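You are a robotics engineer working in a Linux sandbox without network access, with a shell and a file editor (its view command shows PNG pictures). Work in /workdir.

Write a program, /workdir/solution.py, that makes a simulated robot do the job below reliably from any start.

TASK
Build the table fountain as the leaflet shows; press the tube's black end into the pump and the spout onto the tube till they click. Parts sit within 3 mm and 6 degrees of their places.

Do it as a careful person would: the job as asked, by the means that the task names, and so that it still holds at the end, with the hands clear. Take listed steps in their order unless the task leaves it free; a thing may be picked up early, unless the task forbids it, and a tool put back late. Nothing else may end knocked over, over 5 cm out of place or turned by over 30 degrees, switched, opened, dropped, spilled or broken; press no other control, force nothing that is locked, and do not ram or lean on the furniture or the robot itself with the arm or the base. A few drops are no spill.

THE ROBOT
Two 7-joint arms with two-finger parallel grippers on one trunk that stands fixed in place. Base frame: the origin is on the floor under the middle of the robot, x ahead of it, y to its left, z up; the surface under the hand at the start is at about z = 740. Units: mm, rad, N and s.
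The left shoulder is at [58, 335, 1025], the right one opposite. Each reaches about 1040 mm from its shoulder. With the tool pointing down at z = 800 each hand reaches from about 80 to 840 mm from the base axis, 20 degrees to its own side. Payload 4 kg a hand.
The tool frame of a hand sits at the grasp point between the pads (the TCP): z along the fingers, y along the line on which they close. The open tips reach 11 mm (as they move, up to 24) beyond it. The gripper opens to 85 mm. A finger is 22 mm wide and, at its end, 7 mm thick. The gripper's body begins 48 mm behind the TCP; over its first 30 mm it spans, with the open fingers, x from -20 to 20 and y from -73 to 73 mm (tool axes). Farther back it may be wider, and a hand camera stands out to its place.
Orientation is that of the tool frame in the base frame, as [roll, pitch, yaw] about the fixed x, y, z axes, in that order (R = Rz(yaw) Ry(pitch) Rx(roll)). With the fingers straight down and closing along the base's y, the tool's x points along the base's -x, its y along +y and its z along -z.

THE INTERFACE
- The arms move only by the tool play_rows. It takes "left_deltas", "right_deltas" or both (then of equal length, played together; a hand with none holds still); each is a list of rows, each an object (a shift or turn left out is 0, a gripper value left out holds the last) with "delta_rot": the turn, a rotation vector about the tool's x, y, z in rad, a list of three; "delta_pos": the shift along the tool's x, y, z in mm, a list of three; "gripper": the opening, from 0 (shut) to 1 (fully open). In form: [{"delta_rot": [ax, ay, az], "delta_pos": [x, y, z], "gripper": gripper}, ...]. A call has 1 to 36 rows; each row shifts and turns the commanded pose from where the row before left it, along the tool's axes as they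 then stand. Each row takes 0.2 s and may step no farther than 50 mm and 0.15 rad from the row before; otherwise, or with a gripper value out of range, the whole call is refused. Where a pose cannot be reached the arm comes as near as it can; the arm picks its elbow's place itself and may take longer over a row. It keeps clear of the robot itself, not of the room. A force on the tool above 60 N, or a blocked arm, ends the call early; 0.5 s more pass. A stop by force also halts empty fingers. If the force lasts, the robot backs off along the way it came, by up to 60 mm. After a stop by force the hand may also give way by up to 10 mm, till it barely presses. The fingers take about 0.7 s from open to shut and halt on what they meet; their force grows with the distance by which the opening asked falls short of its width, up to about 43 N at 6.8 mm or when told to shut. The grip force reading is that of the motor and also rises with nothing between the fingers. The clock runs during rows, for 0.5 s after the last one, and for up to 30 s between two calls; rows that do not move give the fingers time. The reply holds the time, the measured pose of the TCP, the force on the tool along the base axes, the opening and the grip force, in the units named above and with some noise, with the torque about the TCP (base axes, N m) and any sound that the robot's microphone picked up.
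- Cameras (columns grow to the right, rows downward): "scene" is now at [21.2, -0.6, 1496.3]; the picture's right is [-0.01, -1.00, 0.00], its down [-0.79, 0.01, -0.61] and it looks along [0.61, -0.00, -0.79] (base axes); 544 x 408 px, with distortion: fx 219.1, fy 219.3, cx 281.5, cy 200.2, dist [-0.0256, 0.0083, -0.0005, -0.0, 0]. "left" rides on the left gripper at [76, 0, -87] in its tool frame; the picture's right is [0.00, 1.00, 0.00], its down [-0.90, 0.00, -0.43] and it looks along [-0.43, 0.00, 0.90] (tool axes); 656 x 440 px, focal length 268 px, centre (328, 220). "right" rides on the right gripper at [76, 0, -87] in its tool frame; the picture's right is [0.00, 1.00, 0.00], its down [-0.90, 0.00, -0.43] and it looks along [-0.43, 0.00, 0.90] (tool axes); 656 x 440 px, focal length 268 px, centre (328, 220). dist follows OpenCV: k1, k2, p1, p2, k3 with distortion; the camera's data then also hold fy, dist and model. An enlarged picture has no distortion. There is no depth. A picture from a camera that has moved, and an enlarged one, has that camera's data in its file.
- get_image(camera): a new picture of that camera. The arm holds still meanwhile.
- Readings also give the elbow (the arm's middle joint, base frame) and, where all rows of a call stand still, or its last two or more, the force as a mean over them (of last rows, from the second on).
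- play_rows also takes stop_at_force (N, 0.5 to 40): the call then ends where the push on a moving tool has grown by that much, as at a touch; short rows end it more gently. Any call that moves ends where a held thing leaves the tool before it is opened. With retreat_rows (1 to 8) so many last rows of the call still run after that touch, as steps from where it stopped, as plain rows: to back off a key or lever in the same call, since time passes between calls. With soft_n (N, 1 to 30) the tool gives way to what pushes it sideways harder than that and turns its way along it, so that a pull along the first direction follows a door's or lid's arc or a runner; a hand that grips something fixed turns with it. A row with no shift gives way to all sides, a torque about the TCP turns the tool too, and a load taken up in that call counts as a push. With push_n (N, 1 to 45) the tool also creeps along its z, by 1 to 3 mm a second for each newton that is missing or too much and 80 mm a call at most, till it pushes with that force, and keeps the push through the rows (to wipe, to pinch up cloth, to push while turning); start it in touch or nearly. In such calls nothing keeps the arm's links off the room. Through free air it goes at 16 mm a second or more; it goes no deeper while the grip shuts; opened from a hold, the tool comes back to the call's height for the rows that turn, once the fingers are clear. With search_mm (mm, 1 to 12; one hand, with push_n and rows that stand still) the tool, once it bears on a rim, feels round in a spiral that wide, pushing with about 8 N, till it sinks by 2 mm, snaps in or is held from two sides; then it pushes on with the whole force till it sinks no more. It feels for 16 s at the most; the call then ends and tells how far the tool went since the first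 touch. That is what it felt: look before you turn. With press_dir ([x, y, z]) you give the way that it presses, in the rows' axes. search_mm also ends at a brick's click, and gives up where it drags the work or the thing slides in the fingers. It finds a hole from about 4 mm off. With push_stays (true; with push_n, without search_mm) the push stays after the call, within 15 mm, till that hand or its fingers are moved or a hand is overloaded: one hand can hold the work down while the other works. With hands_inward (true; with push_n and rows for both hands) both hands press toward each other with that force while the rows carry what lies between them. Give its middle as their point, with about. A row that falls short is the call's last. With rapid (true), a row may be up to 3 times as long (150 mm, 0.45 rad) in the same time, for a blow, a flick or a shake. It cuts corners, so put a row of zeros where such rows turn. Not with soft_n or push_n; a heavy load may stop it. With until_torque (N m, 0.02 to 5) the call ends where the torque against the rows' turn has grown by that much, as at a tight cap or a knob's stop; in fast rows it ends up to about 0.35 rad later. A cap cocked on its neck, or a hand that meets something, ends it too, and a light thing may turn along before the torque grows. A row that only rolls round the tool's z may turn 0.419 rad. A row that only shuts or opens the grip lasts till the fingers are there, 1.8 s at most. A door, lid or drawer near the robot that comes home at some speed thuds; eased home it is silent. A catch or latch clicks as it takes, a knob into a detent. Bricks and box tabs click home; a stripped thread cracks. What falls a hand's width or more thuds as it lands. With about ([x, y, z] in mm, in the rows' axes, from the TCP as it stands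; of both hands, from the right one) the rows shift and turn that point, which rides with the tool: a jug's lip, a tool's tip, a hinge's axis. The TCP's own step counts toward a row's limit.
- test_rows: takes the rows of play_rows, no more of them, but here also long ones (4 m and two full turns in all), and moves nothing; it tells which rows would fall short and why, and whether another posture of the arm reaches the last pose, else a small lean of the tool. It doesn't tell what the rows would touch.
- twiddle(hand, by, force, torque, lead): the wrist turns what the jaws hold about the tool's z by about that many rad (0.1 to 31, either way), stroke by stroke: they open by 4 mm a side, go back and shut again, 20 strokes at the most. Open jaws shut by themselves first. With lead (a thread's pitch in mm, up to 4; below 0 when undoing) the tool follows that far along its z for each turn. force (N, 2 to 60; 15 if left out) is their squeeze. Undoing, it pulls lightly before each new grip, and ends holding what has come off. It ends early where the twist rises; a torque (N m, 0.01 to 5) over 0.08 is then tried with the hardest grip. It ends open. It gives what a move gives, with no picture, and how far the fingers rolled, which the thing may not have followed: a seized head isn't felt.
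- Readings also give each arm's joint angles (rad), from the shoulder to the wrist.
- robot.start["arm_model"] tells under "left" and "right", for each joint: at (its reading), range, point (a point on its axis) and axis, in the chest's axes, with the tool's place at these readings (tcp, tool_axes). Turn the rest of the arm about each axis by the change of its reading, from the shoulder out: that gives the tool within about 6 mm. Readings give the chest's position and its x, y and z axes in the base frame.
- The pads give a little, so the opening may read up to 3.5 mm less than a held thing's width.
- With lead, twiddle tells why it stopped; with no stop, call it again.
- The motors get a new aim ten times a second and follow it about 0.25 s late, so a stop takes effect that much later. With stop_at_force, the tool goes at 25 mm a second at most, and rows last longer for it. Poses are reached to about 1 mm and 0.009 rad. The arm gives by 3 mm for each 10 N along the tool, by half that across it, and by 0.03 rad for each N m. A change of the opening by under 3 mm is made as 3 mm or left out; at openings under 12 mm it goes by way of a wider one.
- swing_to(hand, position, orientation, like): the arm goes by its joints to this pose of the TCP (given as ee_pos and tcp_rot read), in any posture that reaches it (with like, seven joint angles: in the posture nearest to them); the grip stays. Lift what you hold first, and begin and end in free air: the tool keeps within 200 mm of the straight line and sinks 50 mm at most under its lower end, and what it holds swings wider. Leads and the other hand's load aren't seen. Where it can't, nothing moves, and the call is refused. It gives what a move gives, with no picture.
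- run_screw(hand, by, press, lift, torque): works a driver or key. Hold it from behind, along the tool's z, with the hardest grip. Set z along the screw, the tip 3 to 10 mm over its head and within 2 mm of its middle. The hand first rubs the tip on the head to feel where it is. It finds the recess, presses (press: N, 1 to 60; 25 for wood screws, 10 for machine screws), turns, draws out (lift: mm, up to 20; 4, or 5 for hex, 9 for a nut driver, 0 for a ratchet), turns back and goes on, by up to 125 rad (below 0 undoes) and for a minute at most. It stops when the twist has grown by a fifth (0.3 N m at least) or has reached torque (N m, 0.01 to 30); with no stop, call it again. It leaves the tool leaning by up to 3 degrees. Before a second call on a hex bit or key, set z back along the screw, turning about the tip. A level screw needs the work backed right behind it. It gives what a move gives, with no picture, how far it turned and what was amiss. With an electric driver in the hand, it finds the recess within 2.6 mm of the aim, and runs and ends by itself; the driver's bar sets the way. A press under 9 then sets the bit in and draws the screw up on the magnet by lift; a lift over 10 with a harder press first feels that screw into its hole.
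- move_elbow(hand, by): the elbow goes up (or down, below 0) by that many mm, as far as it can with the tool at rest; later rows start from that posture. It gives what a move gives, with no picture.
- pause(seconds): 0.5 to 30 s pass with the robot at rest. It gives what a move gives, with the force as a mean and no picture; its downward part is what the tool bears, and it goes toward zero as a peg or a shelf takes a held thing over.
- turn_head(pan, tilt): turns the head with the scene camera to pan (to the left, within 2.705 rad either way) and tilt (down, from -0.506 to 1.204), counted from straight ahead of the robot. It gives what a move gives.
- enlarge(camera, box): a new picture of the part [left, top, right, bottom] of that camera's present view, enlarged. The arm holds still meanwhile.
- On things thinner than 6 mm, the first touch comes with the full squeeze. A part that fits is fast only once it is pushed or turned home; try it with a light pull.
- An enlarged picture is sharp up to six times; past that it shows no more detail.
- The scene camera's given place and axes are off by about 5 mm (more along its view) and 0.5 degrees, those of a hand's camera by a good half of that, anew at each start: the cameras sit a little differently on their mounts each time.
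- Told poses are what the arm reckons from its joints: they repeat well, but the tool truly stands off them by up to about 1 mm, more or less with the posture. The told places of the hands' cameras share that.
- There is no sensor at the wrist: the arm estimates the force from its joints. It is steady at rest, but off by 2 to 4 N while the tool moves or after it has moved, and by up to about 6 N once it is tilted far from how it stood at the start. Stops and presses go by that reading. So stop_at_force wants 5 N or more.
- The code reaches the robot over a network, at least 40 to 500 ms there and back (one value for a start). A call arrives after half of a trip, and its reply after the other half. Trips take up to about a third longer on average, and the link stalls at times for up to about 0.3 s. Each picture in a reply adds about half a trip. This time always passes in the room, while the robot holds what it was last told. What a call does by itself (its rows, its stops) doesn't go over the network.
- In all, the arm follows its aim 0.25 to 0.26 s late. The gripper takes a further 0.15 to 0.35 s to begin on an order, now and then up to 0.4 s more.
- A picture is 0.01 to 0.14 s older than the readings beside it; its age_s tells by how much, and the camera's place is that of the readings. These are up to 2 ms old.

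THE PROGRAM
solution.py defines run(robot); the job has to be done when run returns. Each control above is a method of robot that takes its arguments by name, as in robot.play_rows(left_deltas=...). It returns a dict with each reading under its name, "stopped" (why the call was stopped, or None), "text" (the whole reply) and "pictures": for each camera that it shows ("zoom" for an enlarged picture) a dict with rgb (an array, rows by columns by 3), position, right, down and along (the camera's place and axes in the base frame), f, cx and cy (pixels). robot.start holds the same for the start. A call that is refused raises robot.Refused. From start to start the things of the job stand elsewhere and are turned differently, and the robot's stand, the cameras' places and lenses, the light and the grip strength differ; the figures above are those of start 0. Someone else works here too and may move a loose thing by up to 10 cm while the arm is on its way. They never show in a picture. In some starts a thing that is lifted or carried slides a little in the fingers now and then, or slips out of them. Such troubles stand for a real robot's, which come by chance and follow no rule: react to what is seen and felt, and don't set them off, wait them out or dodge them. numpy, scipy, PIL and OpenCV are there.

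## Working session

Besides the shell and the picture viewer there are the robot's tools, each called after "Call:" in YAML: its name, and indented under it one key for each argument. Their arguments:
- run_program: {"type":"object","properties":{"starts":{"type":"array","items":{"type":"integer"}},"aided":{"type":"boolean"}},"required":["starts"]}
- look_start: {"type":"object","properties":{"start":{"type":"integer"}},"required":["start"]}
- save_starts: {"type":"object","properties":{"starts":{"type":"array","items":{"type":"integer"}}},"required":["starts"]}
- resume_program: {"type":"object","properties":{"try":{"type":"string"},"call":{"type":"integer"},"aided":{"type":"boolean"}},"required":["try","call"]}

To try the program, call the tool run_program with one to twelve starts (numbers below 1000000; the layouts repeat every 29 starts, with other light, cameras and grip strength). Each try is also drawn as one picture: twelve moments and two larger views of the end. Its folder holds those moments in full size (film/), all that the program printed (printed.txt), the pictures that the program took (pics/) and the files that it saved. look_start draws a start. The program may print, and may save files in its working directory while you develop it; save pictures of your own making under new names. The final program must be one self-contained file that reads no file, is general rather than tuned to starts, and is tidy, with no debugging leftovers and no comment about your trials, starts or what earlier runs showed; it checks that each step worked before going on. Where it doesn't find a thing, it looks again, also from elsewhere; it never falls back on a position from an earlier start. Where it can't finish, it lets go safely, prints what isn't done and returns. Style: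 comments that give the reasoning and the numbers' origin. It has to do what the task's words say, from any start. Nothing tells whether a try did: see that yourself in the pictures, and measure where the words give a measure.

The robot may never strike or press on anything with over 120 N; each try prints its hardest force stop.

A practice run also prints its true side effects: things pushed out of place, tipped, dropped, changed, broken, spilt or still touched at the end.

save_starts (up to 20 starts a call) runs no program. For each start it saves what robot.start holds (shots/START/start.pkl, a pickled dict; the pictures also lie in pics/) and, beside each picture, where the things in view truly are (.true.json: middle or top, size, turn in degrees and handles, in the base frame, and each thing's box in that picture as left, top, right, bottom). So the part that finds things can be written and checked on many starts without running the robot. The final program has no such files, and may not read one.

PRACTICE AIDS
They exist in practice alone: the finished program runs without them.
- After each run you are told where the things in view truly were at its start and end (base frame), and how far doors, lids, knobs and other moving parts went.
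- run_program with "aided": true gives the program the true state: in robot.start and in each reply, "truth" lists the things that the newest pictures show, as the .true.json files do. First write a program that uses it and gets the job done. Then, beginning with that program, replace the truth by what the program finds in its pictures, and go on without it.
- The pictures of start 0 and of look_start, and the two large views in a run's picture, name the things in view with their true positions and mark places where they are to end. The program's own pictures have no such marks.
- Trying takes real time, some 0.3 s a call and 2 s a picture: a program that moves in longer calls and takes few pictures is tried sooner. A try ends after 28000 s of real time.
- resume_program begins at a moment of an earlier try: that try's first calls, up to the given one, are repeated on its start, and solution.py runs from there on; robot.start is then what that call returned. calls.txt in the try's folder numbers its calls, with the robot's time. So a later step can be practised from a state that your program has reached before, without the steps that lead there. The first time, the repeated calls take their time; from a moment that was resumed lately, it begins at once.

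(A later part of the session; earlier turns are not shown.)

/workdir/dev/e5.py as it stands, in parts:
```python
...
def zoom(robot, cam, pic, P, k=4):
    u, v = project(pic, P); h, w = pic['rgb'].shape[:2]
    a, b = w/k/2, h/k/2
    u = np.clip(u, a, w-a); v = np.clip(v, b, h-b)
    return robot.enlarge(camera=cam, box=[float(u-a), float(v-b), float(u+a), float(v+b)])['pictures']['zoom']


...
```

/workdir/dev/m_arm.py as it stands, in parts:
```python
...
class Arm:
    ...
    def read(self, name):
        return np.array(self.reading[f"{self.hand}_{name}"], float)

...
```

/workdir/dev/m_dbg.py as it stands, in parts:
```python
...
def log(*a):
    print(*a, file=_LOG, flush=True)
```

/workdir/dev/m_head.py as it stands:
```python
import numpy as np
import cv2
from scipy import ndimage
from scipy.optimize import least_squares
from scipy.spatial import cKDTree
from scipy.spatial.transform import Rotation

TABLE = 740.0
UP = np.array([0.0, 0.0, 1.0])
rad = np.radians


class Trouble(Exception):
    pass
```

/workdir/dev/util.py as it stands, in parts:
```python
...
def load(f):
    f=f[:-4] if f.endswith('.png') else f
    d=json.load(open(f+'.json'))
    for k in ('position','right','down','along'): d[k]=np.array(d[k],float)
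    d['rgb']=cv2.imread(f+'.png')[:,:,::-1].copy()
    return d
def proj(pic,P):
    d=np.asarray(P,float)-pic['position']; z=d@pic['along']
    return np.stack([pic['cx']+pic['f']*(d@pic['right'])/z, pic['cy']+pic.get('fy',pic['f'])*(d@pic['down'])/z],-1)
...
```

View /tmp/m.png

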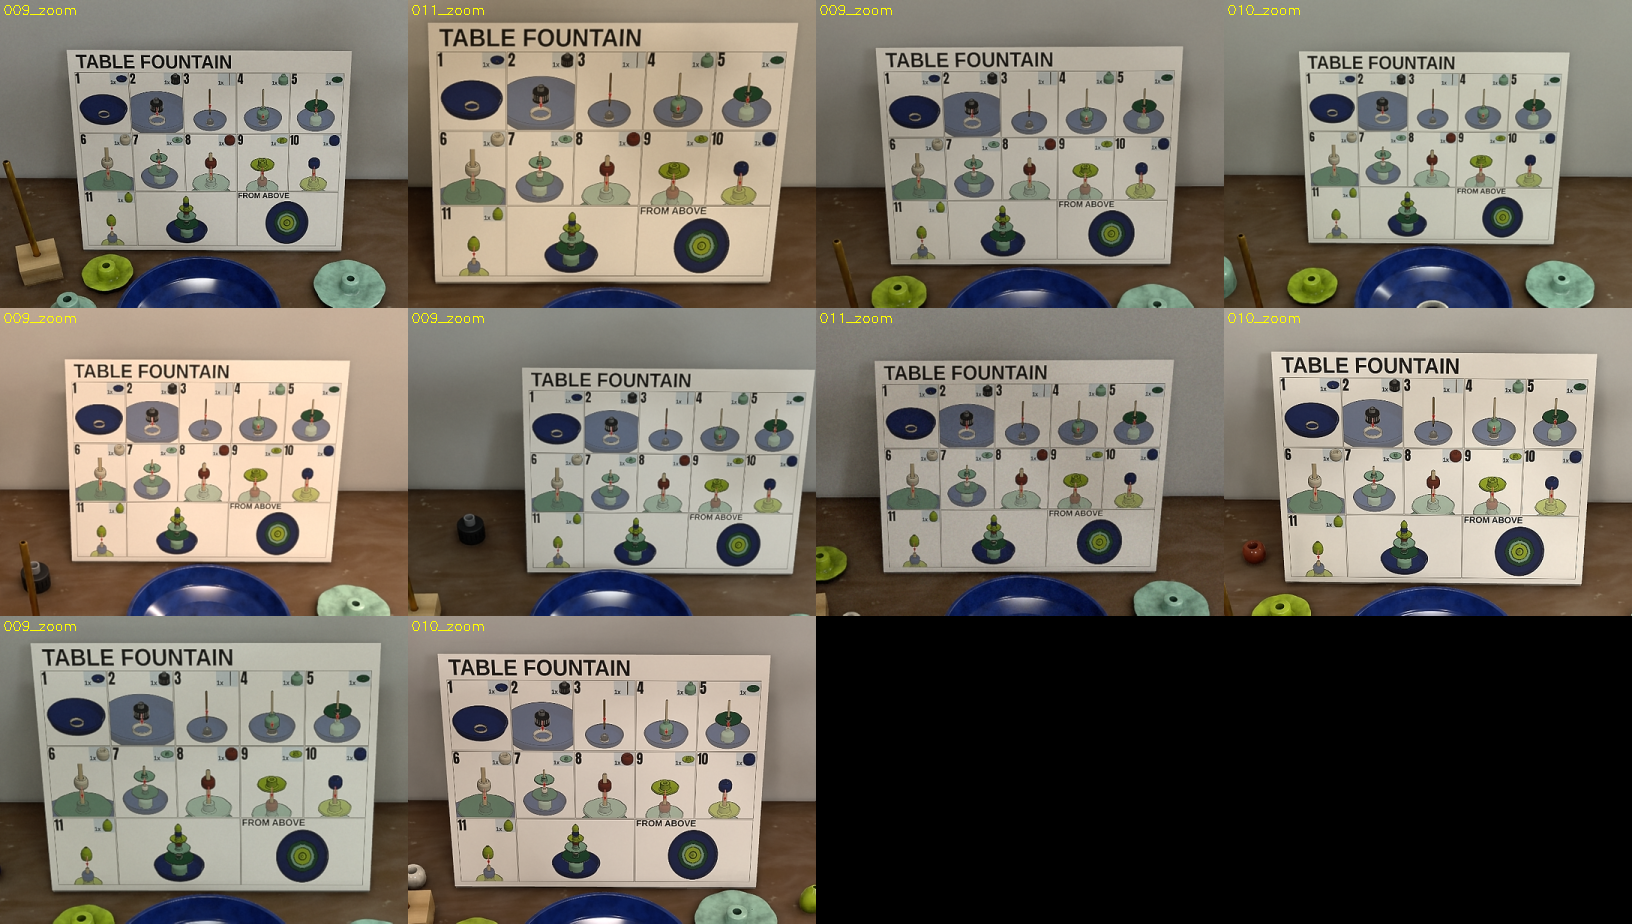

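View /tmp/m2.png

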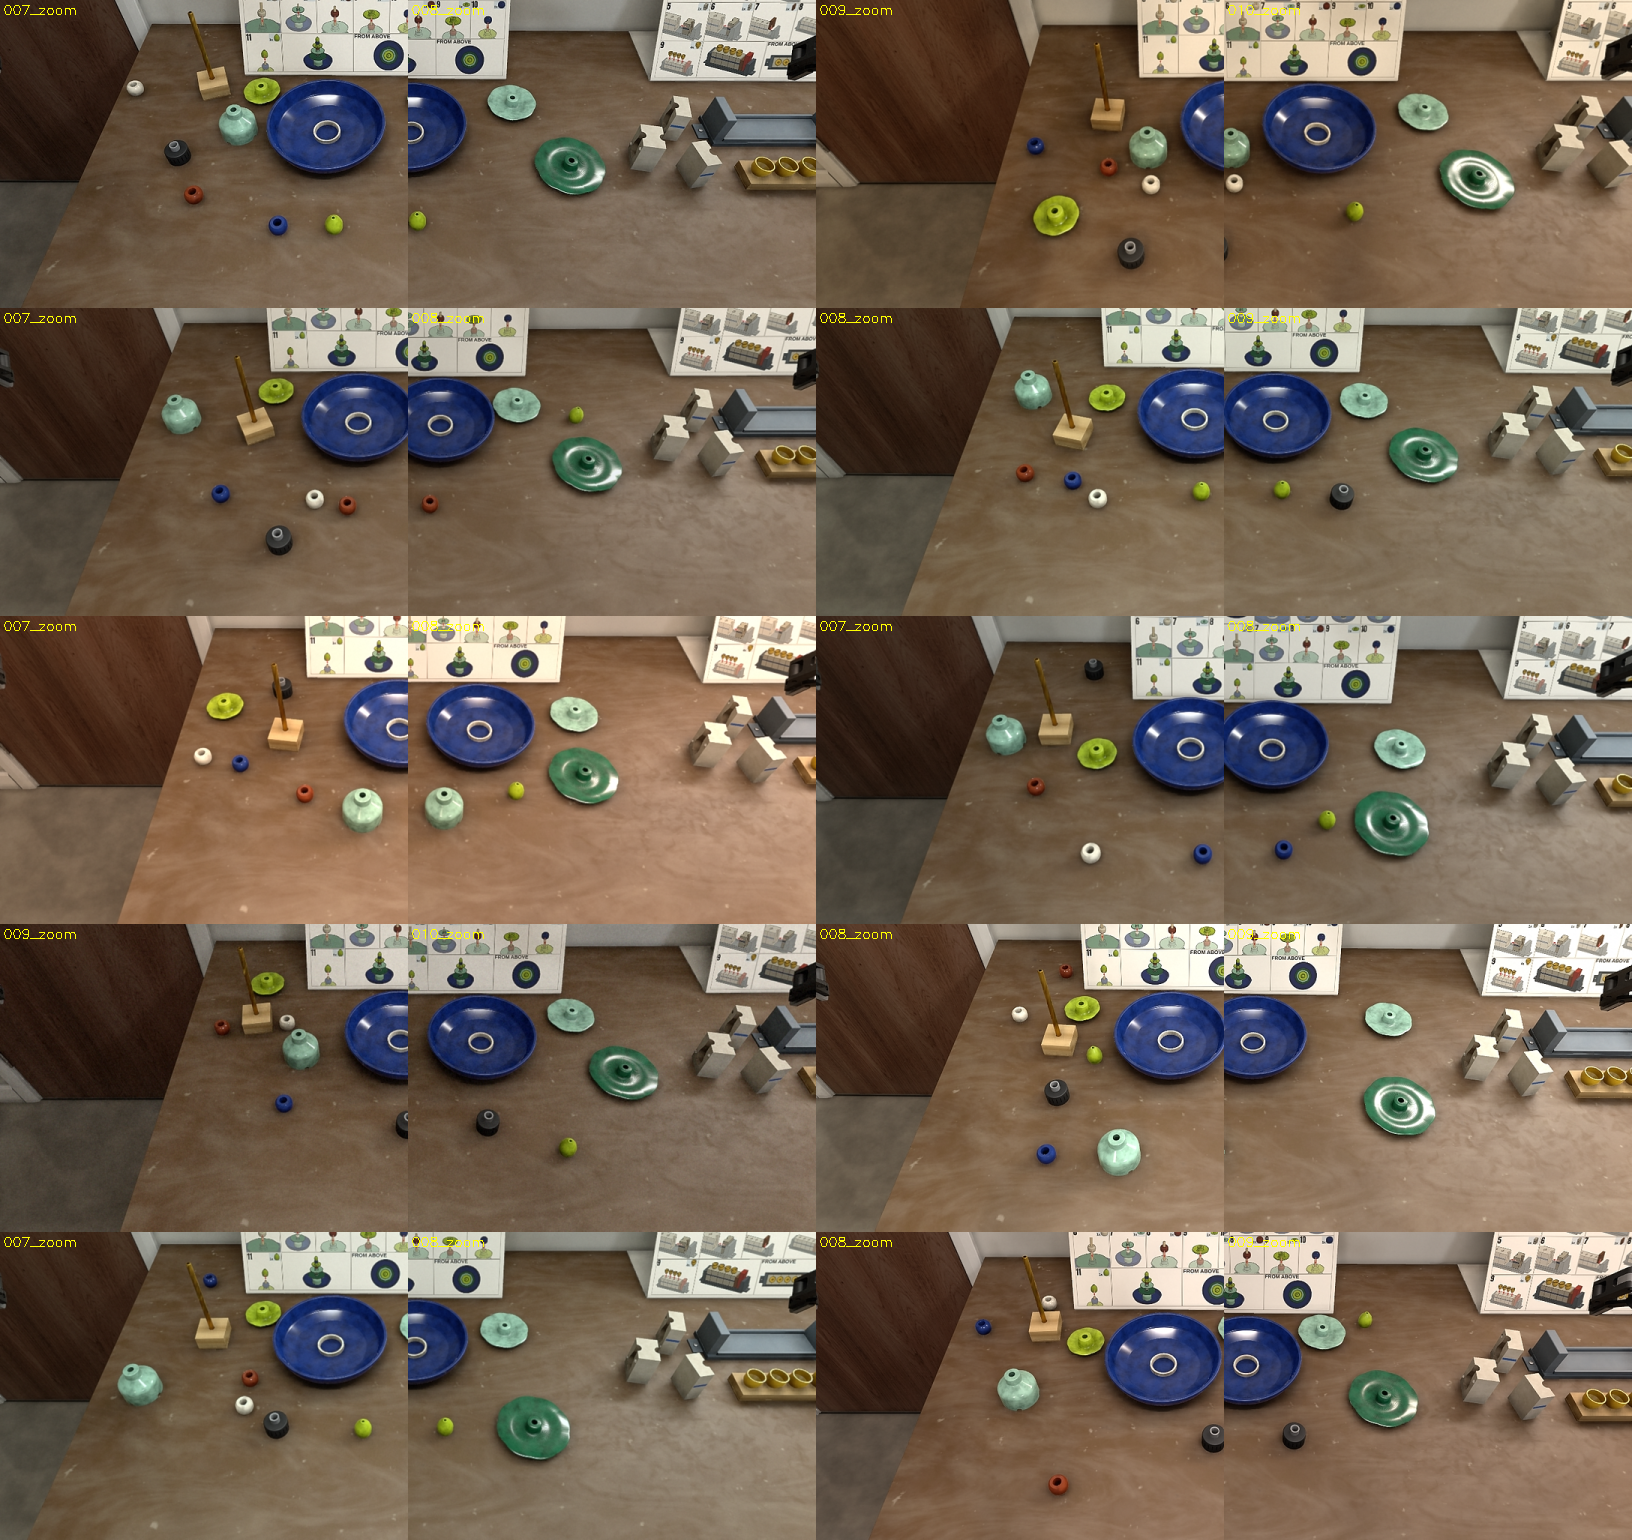

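```bash
cd /workdir; cat > dev/truths.py <<'EOF'
import json,glob,os
KEY={'pump':'cordless fountain pump','tube':'brass riser tube','block':'tube block','cover':'pump cover','large dish':'large fountain dish','middle dish':'middle fountain dish','small dish':'small fountain dish','white bead':'white glazed bead','brown bead':'brown glazed bead','blue bead':'blue glazed bead','spout':'bud spout','basin':'fountain basin'}
def start_truth(s):
    s%=29; T={}
    for f in glob.glob(f'/workdir/shots/{s}/pics/*.true.json'):
        for t in json.load(open(f))['things']: T[t['name']]=t
    out={k:T[v]['centre'] for k,v in KEY.items() if v in T}
    if 'tube' in out: out.setdefault('block',out['tube'])
    if s==1: out['white bead']=[755,501,752]
    return out
EOF
cat > /tmp/c.py <<'EOF'
exec(open('dev/util.py').read()); exec(open('dev/truths.py').read())
np.set_printoptions(precision=2, suppress=True, linewidth=150)
SH={'pump':(20,18),'tube':(120,2),'block':(25,20),'cover':(35,28),'large dish':(10,58),'middle dish':(10,44),'small dish':(10,30),'white bead':(12,12),'brown bead':(12,12),'blue bead':(12,12),'spout':(14,11),'basin':(30,95)}
S={k:[] for k in list(SH)+['table','floor','door','mould']}
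for d in sorted(glob.glob('runs/009_*')):
    s=int(d.split('start')[1]); T=start_truth(s)
    pics=[load(f) for f in sorted(glob.glob(d+'/pics/*zoom.png'))[:2]]
    def samp(P):
        out=np.full((len(P),3),np.nan)
        for p in pics:
            uv=proj(p,P); h,w=p['rgb'].shape[:2]; ok=(uv>=0).all(1)&(uv[:,0]<w-1)&(uv[:,1]<h-1)
            im=np.log(cv2.GaussianBlur(p['rgb'].astype(np.float32),(0,0),0.8)+4)
            out[ok]=im[np.round(uv[ok,1]).astype(int),np.round(uv[ok,0]).astype(int)]
        return out[~np.isnan(out[:,0])]
    rng=np.random.default_rng(0)
    def rect(x0,x1,y0,y1,z=740): return np.c_[rng.uniform(x0,x1,3000),rng.uniform(y0,y1,3000),np.full(3000,z)]
    ref=np.median(samp(rect(320,850,-400,350)),0)
    def feat(v):
        v=v-ref; return np.c_[v[:,0]-v[:,1],v[:,2]-v[:,1],v.mean(1)]
    print(s,np.exp(ref))
    for k,(z,r) in SH.items():
        a=rng.uniform(0,6.3,500); q=r*np.sqrt(rng.uniform(0,1,500))
        P=np.c_[T[k][0]+q*np.cos(a),T[k][1]+q*np.sin(a),np.full(500,740+z)+(rng.uniform(-50,50,500) if k=='tube' else 0)]
        S[k].append(feat(samp(P)))
    S['table'].append(feat(samp(np.vstack([rect(300,340,-400,350),rect(850,980,T['basin'][1]-420,T['basin'][1]-250)]))))
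    S['floor'].append(feat(samp(rect(300,450,T['basin'][1]+500,T['basin'][1]+600))))
    S['door'].append(feat(samp(rect(700,900,T['basin'][1]+500,T['basin'][1]+600))))
    S['mould'].append(feat(samp(rect(T['basin'][0]-75,T['basin'][0]-45,T['basin'][1]-490,T['basin'][1]-465,790))))
for k,v in S.items():
    v=[x for x in v if len(x)]; m=np.array([np.median(x,0) for x in v]); A=np.vstack(v)
    print(f'{k:12}',np.median(A,0),'10%',np.percentile(A,10,0),'90%',np.percentile(A,90,0),'medians',m.min(0),m.max(0))
EOF
python3 /tmp/c.py
```

```text
1 [110.78  92.38  75.51]
11 [103.48  76.64  56.8 ]
12 [108.85  89.32  71.98]
14 [115.81  98.92  79.41]
17 [146.39 110.39  86.95]
19 [107.92  91.11  74.84]
3 [99.08 79.43 65.03]
5 [132.89 108.77  88.61]
7 [116.41  99.99  81.09]
8 [124.76  97.82  78.6 ]
pump         [-0.18  0.17 -0.62] 10% [-0.21 -0.05 -1.64] 90% [ 0.02  0.2  -0.16] medians [-0.21 -0.15 -1.18] [ 0.03  0.2  -0.3 ]
tube         [ 0.09 -0.35 -0.37] 10% [ 0.02 -1.47 -1.05] 90% [ 0.3  -0.11 -0.14] medians [ 0.03 -1.42 -1.03] [ 0.32 -0.1  -0.17]
block        [-0.02 -0.17  0.48] 10% [-0.05 -0.32 -0.02] 90% [ 0.05 -0.13  0.61] medians [-0.05 -0.21  0.44] [-0.01 -0.15  0.53]
cover        [-0.42  0.06  0.55] 10% [-0.46  0.03  0.28] 90% [-0.38  0.09  0.72] medians [-0.46  0.03  0.41] [-0.41  0.08  0.65]
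large dish   [-0.63 -0.05 -0.04] 10% [-0.94 -0.16 -0.4 ] 90% [-0.3   0.14  0.76] medians [-0.8  -0.11 -0.2 ] [-0.35  0.17  0.77]
middle dish  [-0.42  0.06  0.54] 10% [-0.47  0.04  0.31] 90% [-0.39  0.09  0.7 ] medians [-0.47  0.04  0.48] [-0.4   0.09  0.7 ]
small dish   [-0.32 -1.23 -0.05] 10% [-0.36 -1.74 -0.45] 90% [-0.29 -0.82  0.27] medians [-0.37 -1.49 -0.15] [-0.3  -1.14  0.06]
white bead   [-0.14  0.08  0.54] 10% [-0.19 -0.06 -0.28] 90% [-0.02  0.11  0.89] medians [-0.19  0.06  0.12] [-0.13  0.1   0.87]
brown bead   [ 0.58 -0.37 -0.6 ] 10% [ 0.19 -0.64 -1.16] 90% [ 0.8  -0.12 -0.18] medians [ 0.48 -0.48 -0.75] [ 0.68 -0.25 -0.44]
blue bead    [-0.49  0.92 -0.66] 10% [-0.65  0.14 -1.33] 90% [ 0.01  1.14 -0.2 ] medians [-0.57  0.86 -1.01] [-0.29  0.99 -0.38]
spout        [-0.3  -1.49 -0.21] 10% [-0.35 -1.8  -0.68] 90% [-0.15 -0.79  0.08] medians [-0.35 -1.68 -0.6 ] [-0.25 -1.04  0.03]
basin        [-0.46  0.81 -0.35] 10% [-0.61  0.39 -0.62] 90% [-0.23  0.94  0.16] medians [-0.5   0.74 -0.41] [-0.4   0.84 -0.22]
table        [ 0.   -0.06  0.03] 10% [-0.04 -0.12 -0.23] 90% [0.06 0.02 0.23] medians [-0.01 -0.07 -0.05] [ 0.01 -0.03  0.12]
floor        [-0.1   0.04 -0.19] 10% [-0.11 -0.   -0.3 ] 90% [-0.08  0.06 -0.08] medians [-0.11 -0.01 -0.32] [-0.08  0.07 -0.05]
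door         [ 0.26 -0.18 -0.89] 10% [ 0.21 -0.25 -1.07] 90% [ 0.32 -0.12 -0.68] medians [ 0.23 -0.25 -1.02] [ 0.29 -0.13 -0.66]
mould        [-0.14  0.09  0.32] 10% [-0.18 -0.04 -0.25] 90% [-0.08  0.11  0.8 ] medians [-0.18 -0.   -0.09] [-0.11  0.1   0.55]
```

```bash
cd /workdir; cat > dev/m_parts.py <<'EOF'


@dataclass(frozen=True)
class Part:
    """A body of revolution. All lengths are measured on close-up pictures, heights from its foot."""
    colour: str
    discs: tuple            # (height, radius) along its outline
    marks: tuple = ()       # (height, radius) of sharp circles seen from above; the first is the best
    width: float = 0.0      # across the place where it is gripped
    low: float = 0.0        # the lowest corner of the fingertips stays this high
    seat: float = 0.0       # height of its foot above the basin's floor once built in

    @property
    def height(self):
        return self.discs[-1][0]

    @property
    def radius(self):
        return max(r for _, r in self.discs)


def dish(colour, radius, seat):
    return Part(colour, ((13, radius), (26, 14)), ((26, 6.0),), 28, 11, seat)


def bead(colour, seat):
    return Part(colour, ((2, 13), (12, 16), (24, 13)), ((24, 7.5), (24, 12.5)), 32, 3, seat)


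# In the order of the leaflet's steps 2 to 11.
STEPS = {
    "pump": Part("black", ((0, 22), (29, 22), (42, 9)), ((42, 8.75), (42, 7.0)), 44, 13, 0),
    "tube": Part("brass", ((0, 5), (202, 5)), ((202, 3.0), (202, 3.8)), 10, 125, 30),
    "cover": Part("celadon", ((0, 37), (38, 37), (52, 18), (68, 15)), ((68, 6.0),), 31, 54, 0),
    "large dish": dish("green", 70, 68),
    "white bead": bead("white", 94),
    "middle dish": dish("celadon", 54, 118),
    "brown bead": bead("red", 144),
    "small dish": dish("lime", 39, 168),
    "blue bead": bead("blue", 194),
    "spout": Part("lime", ((1, 13), (10, 15.5), (22, 13), (37, 4)), ((37, 2.6), (37, 4.2)), 31, 4, 220),
}
PARTS = dict(STEPS, block=Part("wood", ((0, 34), (34, 34))),
             basin=Part("blue", ((4, 85), (50, 118)), ((19, 27.5),)))
FLOOR = 9.0                 # the basin's floor above the table
IN_BLOCK = 6.0              # the tube's foot above the table while it stands in its block
EOF
sed -i 's/^import numpy as np/from dataclasses import dataclass\n\nimport numpy as np/' dev/m_head.py
cat > dev/m_view.py <<'EOF'


def project(pic, points):
    """Pixels of base-frame points; points behind the camera land far outside the picture."""
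    d = np.asarray(points, float) - pic["position"]
    depth = np.maximum(d @ pic["along"], 1e-3)
    return np.stack([pic["cx"] + pic["f"] * (d @ pic["right"]) / depth,
                     pic["cy"] + pic["f"] * (d @ pic["down"]) / depth], -1)


def sample(image, pixels):
    pixels = pixels.astype(np.float32)
    return cv2.remap(image, pixels[..., 0], pixels[..., 1], cv2.INTER_LINEAR, borderValue=(np.nan,) * 3)


def log_colours(pic, blur):
    """Logarithms turn the unknown gain and colour cast into plain offsets."""
    return np.log(cv2.GaussianBlur(pic["rgb"].astype(np.float32), (0, 0), blur) + 4)


def circle(count):
    angles = np.arange(count) * 2 * np.pi / count
    return np.c_[np.cos(angles), np.sin(angles)]


CELL = 2.0
CORNER = np.array([240.0, -740.0])
GROUND = np.stack(np.meshgrid(CORNER[0] + CELL * np.arange(420), CORNER[1] + CELL * np.arange(700),
                              [TABLE], indexing="ij"), -1)[:, :, 0]


class Overview:
    """Pictures from one viewpoint, laid flat on the table top and sorted by colour."""

    def __init__(self, pics):
        self.eye = np.array(pics[0]["position"], float)
        flat = np.full(GROUND.shape, np.nan, np.float32)
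        for pic in pics:
            colours = log_colours(pic, 0.7)
            if "blind" in pic:
                colours[pic["blind"]] = np.nan
            tile = sample(colours, project(pic, GROUND))
            shared = np.isfinite(tile[..., 0] + flat[..., 0])
            if shared.sum() > 500:
                tile += np.median(flat[shared] - tile[shared], 0)
            flat = np.where(np.isnan(flat), tile, flat)
        self.seen = np.isfinite(flat[..., 0])
        flat = np.nan_to_num(flat)
        tone = np.dstack([flat[..., 0] - flat[..., 1], flat[..., 2] - flat[..., 1], flat.mean(2)])

        # The table fills most of the near middle, so the median there is its colour. A smooth fit
        # then follows its shading, which spans a factor of two from front to back.
        x, y = (GROUND[..., 0] - 600) / 400, GROUND[..., 1] / 400
        tone -= np.median(tone[self.seen & (np.abs(x) < 0.65) & (np.abs(y) < 0.95)], 0)
        terms = np.dstack([x ** 0, x, y, x * x, x * y, y * y])
        local = tone
        for limits in ((0.08, 0.15, 0.5), (0.06, 0.10, 0.3), (0.06, 0.10, 0.25)):
            fits = (self.seen & (np.abs(local) < limits).all(2))[::4, ::4]
            local = tone - terms @ np.linalg.lstsq(terms[::4, ::4][fits], tone[::4, ::4][fits], rcond=None)[0]

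        # Limits lie halfway between the parts' colours: log(R/G), log(B/G), log(brightness), less the table's.
        red, blue, light = tone[..., 0], tone[..., 1], local[..., 2]
        grey = (red > -0.31) & (local[..., 0] < -0.07) & (local[..., 1] > 0.03) & (blue < 0.4)
        self.masks = {
            "blue": (blue > 0.45) & (red < -0.15),
            "lime": (blue < -0.55) & (red < -0.13),
            "brass": (blue < -0.55) & (red > -0.13) & (red < 0.42),
            "red": red > 0.42,
            "green": (red < -0.54) & (np.abs(blue) < 0.4),
            "celadon": (red > -0.56) & (red < -0.31) & (np.abs(blue - 0.07) < 0.2) & (light > 0.1),
            "white": grey & (light > 0.25),
            "black": grey & (light < -0.15),
            "wood": (np.abs(red) < 0.12) & (blue > -0.55) & (local[..., 1] < -0.06) & (light > 0.17),
            "table": (np.abs(local[..., 0] - 0.02) < 0.09) & (np.abs(local[..., 1] + 0.03) < 0.13)
                     & (light > -0.9) & (light < 0.24),
        }
        self.masks = {name: mask & self.seen for name, mask in self.masks.items()}
        bare = ndimage.binary_opening(self.masks["table"], iterations=4)
        labels = ndimage.label(bare)[0]
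        biggest = np.argwhere(labels == np.argmax(np.bincount(labels[bare])))
        hull = cv2.convexHull(biggest[:, ::-1].astype(np.int32))
        self.top = cv2.fillConvexPoly(np.zeros(bare.shape, np.uint8), hull, 1) > 0
        self.bright = self.seen & (light > 0.24)

    def flatten(self, xy, height):
        """Where a point this high above the table appears on it, and by how much it is enlarged."""
        scale = (self.eye[2] - TABLE) / (self.eye[2] - TABLE - height)
        return self.eye[:2] + (xy - self.eye[:2]) * scale, scale

    @staticmethod
    def at(mask, xy):
        i, j = np.moveaxis(np.round((xy - CORNER) / CELL).astype(int), -1, 0)
        inside = (i >= 0) & (i < mask.shape[0]) & (j >= 0) & (j < mask.shape[1])
        return mask[i * inside, j * inside] & inside

    def outline(self, part, xy, foot=0.0):
        """24 points round the silhouette of the part for each of the places xy."""
        ways = circle(24)
        rims = []
        for height, radius in part.discs:
            centre, scale = self.flatten(xy, foot + height)
            rims.append(centre[:, None] + radius * scale * ways)
        rims = np.array(rims)
        outermost = (rims * ways).sum(-1).argmax(0)
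        return np.take_along_axis(rims, outermost[None, ..., None], 0)[0]

    def find(self, part):
        """Up to three (score, place): the part's colour fills its silhouette there, and ends at its edge."""
        mask, ways = self.masks[part.colour], circle(24)
        places = GROUND[::2, ::2, :2][self.top[::2, ::2]]
        near = ndimage.uniform_filter(mask.astype(np.float32), int(part.radius)) > 0.15
        places = places[self.at(near, self.flatten(places, part.height / 2)[0])]
        rim = self.outline(part, places)
        middle = rim.mean(1, keepdims=True)
        inside = np.hstack([rim - 3 * ways, middle + 0.65 * (rim - middle), middle + 0.3 * (rim - middle)[:, ::2]])
        outside = np.hstack([rim + 5 * ways, rim + 11 * ways])
        # White all round means a picture on a leaflet or a piece of another kit.
        score = self.at(mask, inside).mean(1) - self.at(mask, outside).mean(1) \
            - 0.7 * self.at(self.masks["white"], outside).mean(1)
        found = []
        while len(found) < 3 and len(score) and score.max() > 0.25:
            around = np.linalg.norm(places - places[score.argmax()], axis=1) < part.radius + 20
            found.append((score.max(), places[around & (score > score.max() - 0.05)].mean(0)))
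            places, score = places[~around], score[~around]
        return found

    def clutter(self, known):
        """Points that fill whatever stands on the table besides the known (part, place, foot height).

        A thing stands where the table is hidden, and is no taller than the line of sight over it."""
        other = self.seen & ~self.masks["table"] & (self.top | self.bright)
        other = ndimage.binary_closing(ndimage.binary_opening(other, iterations=2), iterations=4).astype(np.uint8)
        for part, xy, foot in known:
            rim = self.outline(part, np.array([xy]), foot)[0] + (12 + 0.1 * part.radius) * circle(24)
            cv2.fillPoly(other, [np.round((rim - CORNER) / CELL)[:, ::-1].astype(np.int32)], 0)
        other = ndimage.binary_opening(other, iterations=4)
        places, points = GROUND[::4, ::4, :2][other[::4, ::4]], []
        other = ndimage.binary_fill_holes(other)
        for height in range(0, 290, 10):
            points.append(np.c_[places, np.full(len(places), TABLE + height)])
            flat = self.flatten(places, height + 5)[0]
            places = places[self.at(other, flat) | ~self.at(self.seen, flat)]
        return np.vstack(points)
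EOF
cat > /tmp/c.py <<'EOF'
for f in ('util','truths','m_head','m_parts','m_view'): exec(open(f'dev/{f}.py').read())
import time
np.set_printoptions(precision=0, suppress=True, linewidth=150)
COL={'blue':(255,0,0),'lime':(0,255,180),'brass':(0,160,200),'red':(0,0,255),'green':(0,120,0),'celadon':(180,230,150),'white':(255,255,255),'black':(90,0,90),'wood':(120,190,255),'table':(50,60,80)}
out=[]
for d in sorted(glob.glob('runs/009_*')):
    s=int(d.split('start')[1]); T=start_truth(s); t0=time.time()
    V=Overview([load(f) for f in sorted(glob.glob(d+'/pics/*zoom.png'))[:2]])
    line=f'{s:2} '; known=[]
    for k,p in PARTS.items():
        if k=='tube': continue
        F=V.find(p)
        if F: known.append((p,F[0][1],0))
        if k=='block' and F: known.append((PARTS['tube'],F[0][1],6))
        line+=f"{k[:3]} "+(f"{F[0][0]:.2f}/{F[1][0] if len(F)>1 else 0:.2f} {np.linalg.norm(F[0][1]-T[k][:2]):2.0f}|" if F else 'NONE|')
    C=V.clutter(known)
    print(line, round(time.time()-t0,1))
    im=np.zeros(GROUND.shape,np.uint8)
    for c in list(COL)[::-1]: im[V.masks[c]]=COL[c]
    h=np.zeros(GROUND.shape,np.uint8); h[V.top]=(40,40,40)
    for p in C: i,j=np.round((p[:2]-CORNER)/CELL).astype(int); h[i:i+4,j:j+4]=(0,min(255,60+(p[2]-740)*0.8),255 if p[2]>900 else 0)
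    out.append(cv2.resize(np.hstack([im[::-1,::-1],h[::-1,::-1]]),None,fx=0.58,fy=0.58,interpolation=cv2.INTER_AREA))
cv2.imwrite('/tmp/m.png',np.vstack([np.hstack(out[i:i+2]) for i in range(0,10,2)]))
EOF
python3 /tmp/c.py
```

```text
 1 pum 0.73/0.45 13|cov 0.75/0.64 12|lar 0.79/0.00  8|whi 1.00/0.63 17|mid 0.97/0.63 10|bro 1.00/0.00  9|sma 1.00/0.00 11|blu 1.00/0.47  6|spo 1.00/0.54  8|blo 0.57/0.00 10|bas 0.94/0.00 10| 0.4
11 pum 0.68/0.00 12|cov 0.77/0.65 16|lar 0.53/0.00  7|whi 0.95/0.73  9|mid 0.95/0.67  9|bro 0.97/0.00  8|sma 0.96/0.00 11|blu 1.00/0.40 13|spo 1.00/0.49  5|blo 0.37/0.00  6|bas 0.91/0.00  8| 0.3
12 pum 0.73/0.39 15|cov 0.88/0.66 15|lar 0.70/0.00 11|whi 0.93/0.60 13|mid 0.98/0.64 16|bro 0.92/0.00 12|sma 0.96/0.32 14|blu 1.00/0.39 12|spo 1.00/0.62 15|blo 0.55/0.00 16|bas 0.95/0.00 14| 0.3
14 pum 0.65/0.62 22|cov 0.78/0.65 24|lar 0.75/0.00 15|whi 0.93/0.54 15|mid 0.93/0.63 21|bro 0.98/0.00 16|sma 0.98/0.00 19|blu 1.00/0.36 16|spo 1.00/0.59 15|blo 0.36/0.00 28|bas 0.86/0.00 17| 0.3
17 pum 0.37/0.37 518|cov 0.70/0.68 398|lar 0.85/0.00  8|whi 0.98/0.73 15|mid 0.98/0.57 10|bro 0.95/0.00  8|sma 0.96/0.00 13|blu 0.95/0.39 12|spo 0.97/0.60 10|blo 0.35/0.00 13|bas 0.95/0.00  8| 0.3
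19 pum 0.63/0.58 16|cov 0.87/0.65 10|lar 0.73/0.00  7|whi 0.92/0.58  7|mid 0.89/0.63  7|bro 0.97/0.00  6|sma 0.96/0.00  9|blu 1.00/0.37  7|spo 1.00/0.55  6|blo 0.48/0.00  2|bas 0.83/0.00  6| 0.4
 3 pum 0.65/0.46  7|cov 0.73/0.69  4|lar 0.72/0.00  4|whi 0.83/0.53  6|mid 0.96/0.59  4|bro 0.95/0.00  4|sma 1.00/0.00  5|blu 1.00/0.36  3|spo 1.00/0.62  2|blo 0.38/0.00  6|bas 0.87/0.00  3| 0.4
 5 pum 0.68/0.40  7|cov 0.75/0.74  5|lar 0.43/0.00  6|whi 1.00/0.54 11|mid 0.88/0.55  4|bro 0.93/0.00 10|sma 1.00/0.28  8|blu 1.00/0.38  6|spo 1.00/0.62  7|blo 0.40/0.00 12|bas 0.92/0.00  4| 0.4
 7 pum 0.73/0.42 13|cov 0.85/0.64  9|lar 0.80/0.00  7|whi 0.95/0.56 10|mid 0.97/0.63 13|bro 0.97/0.00  9|sma 0.90/0.27 13|blu 0.90/0.39 18|spo 1.00/0.60  9|blo 0.33/0.00 17|bas 0.94/0.00 10| 0.4
 8 pum 0.63/0.40 15|cov 0.80/0.62  9|lar 0.82/0.00 15|whi 0.98/0.59 18|mid 0.92/0.63 13|bro 1.00/0.00 10|sma 1.00/0.30 12|blu 1.00/0.43 15|spo 0.98/0.59 14|blo 0.62/0.00  9|bas 0.93/0.00 12| 0.4
```

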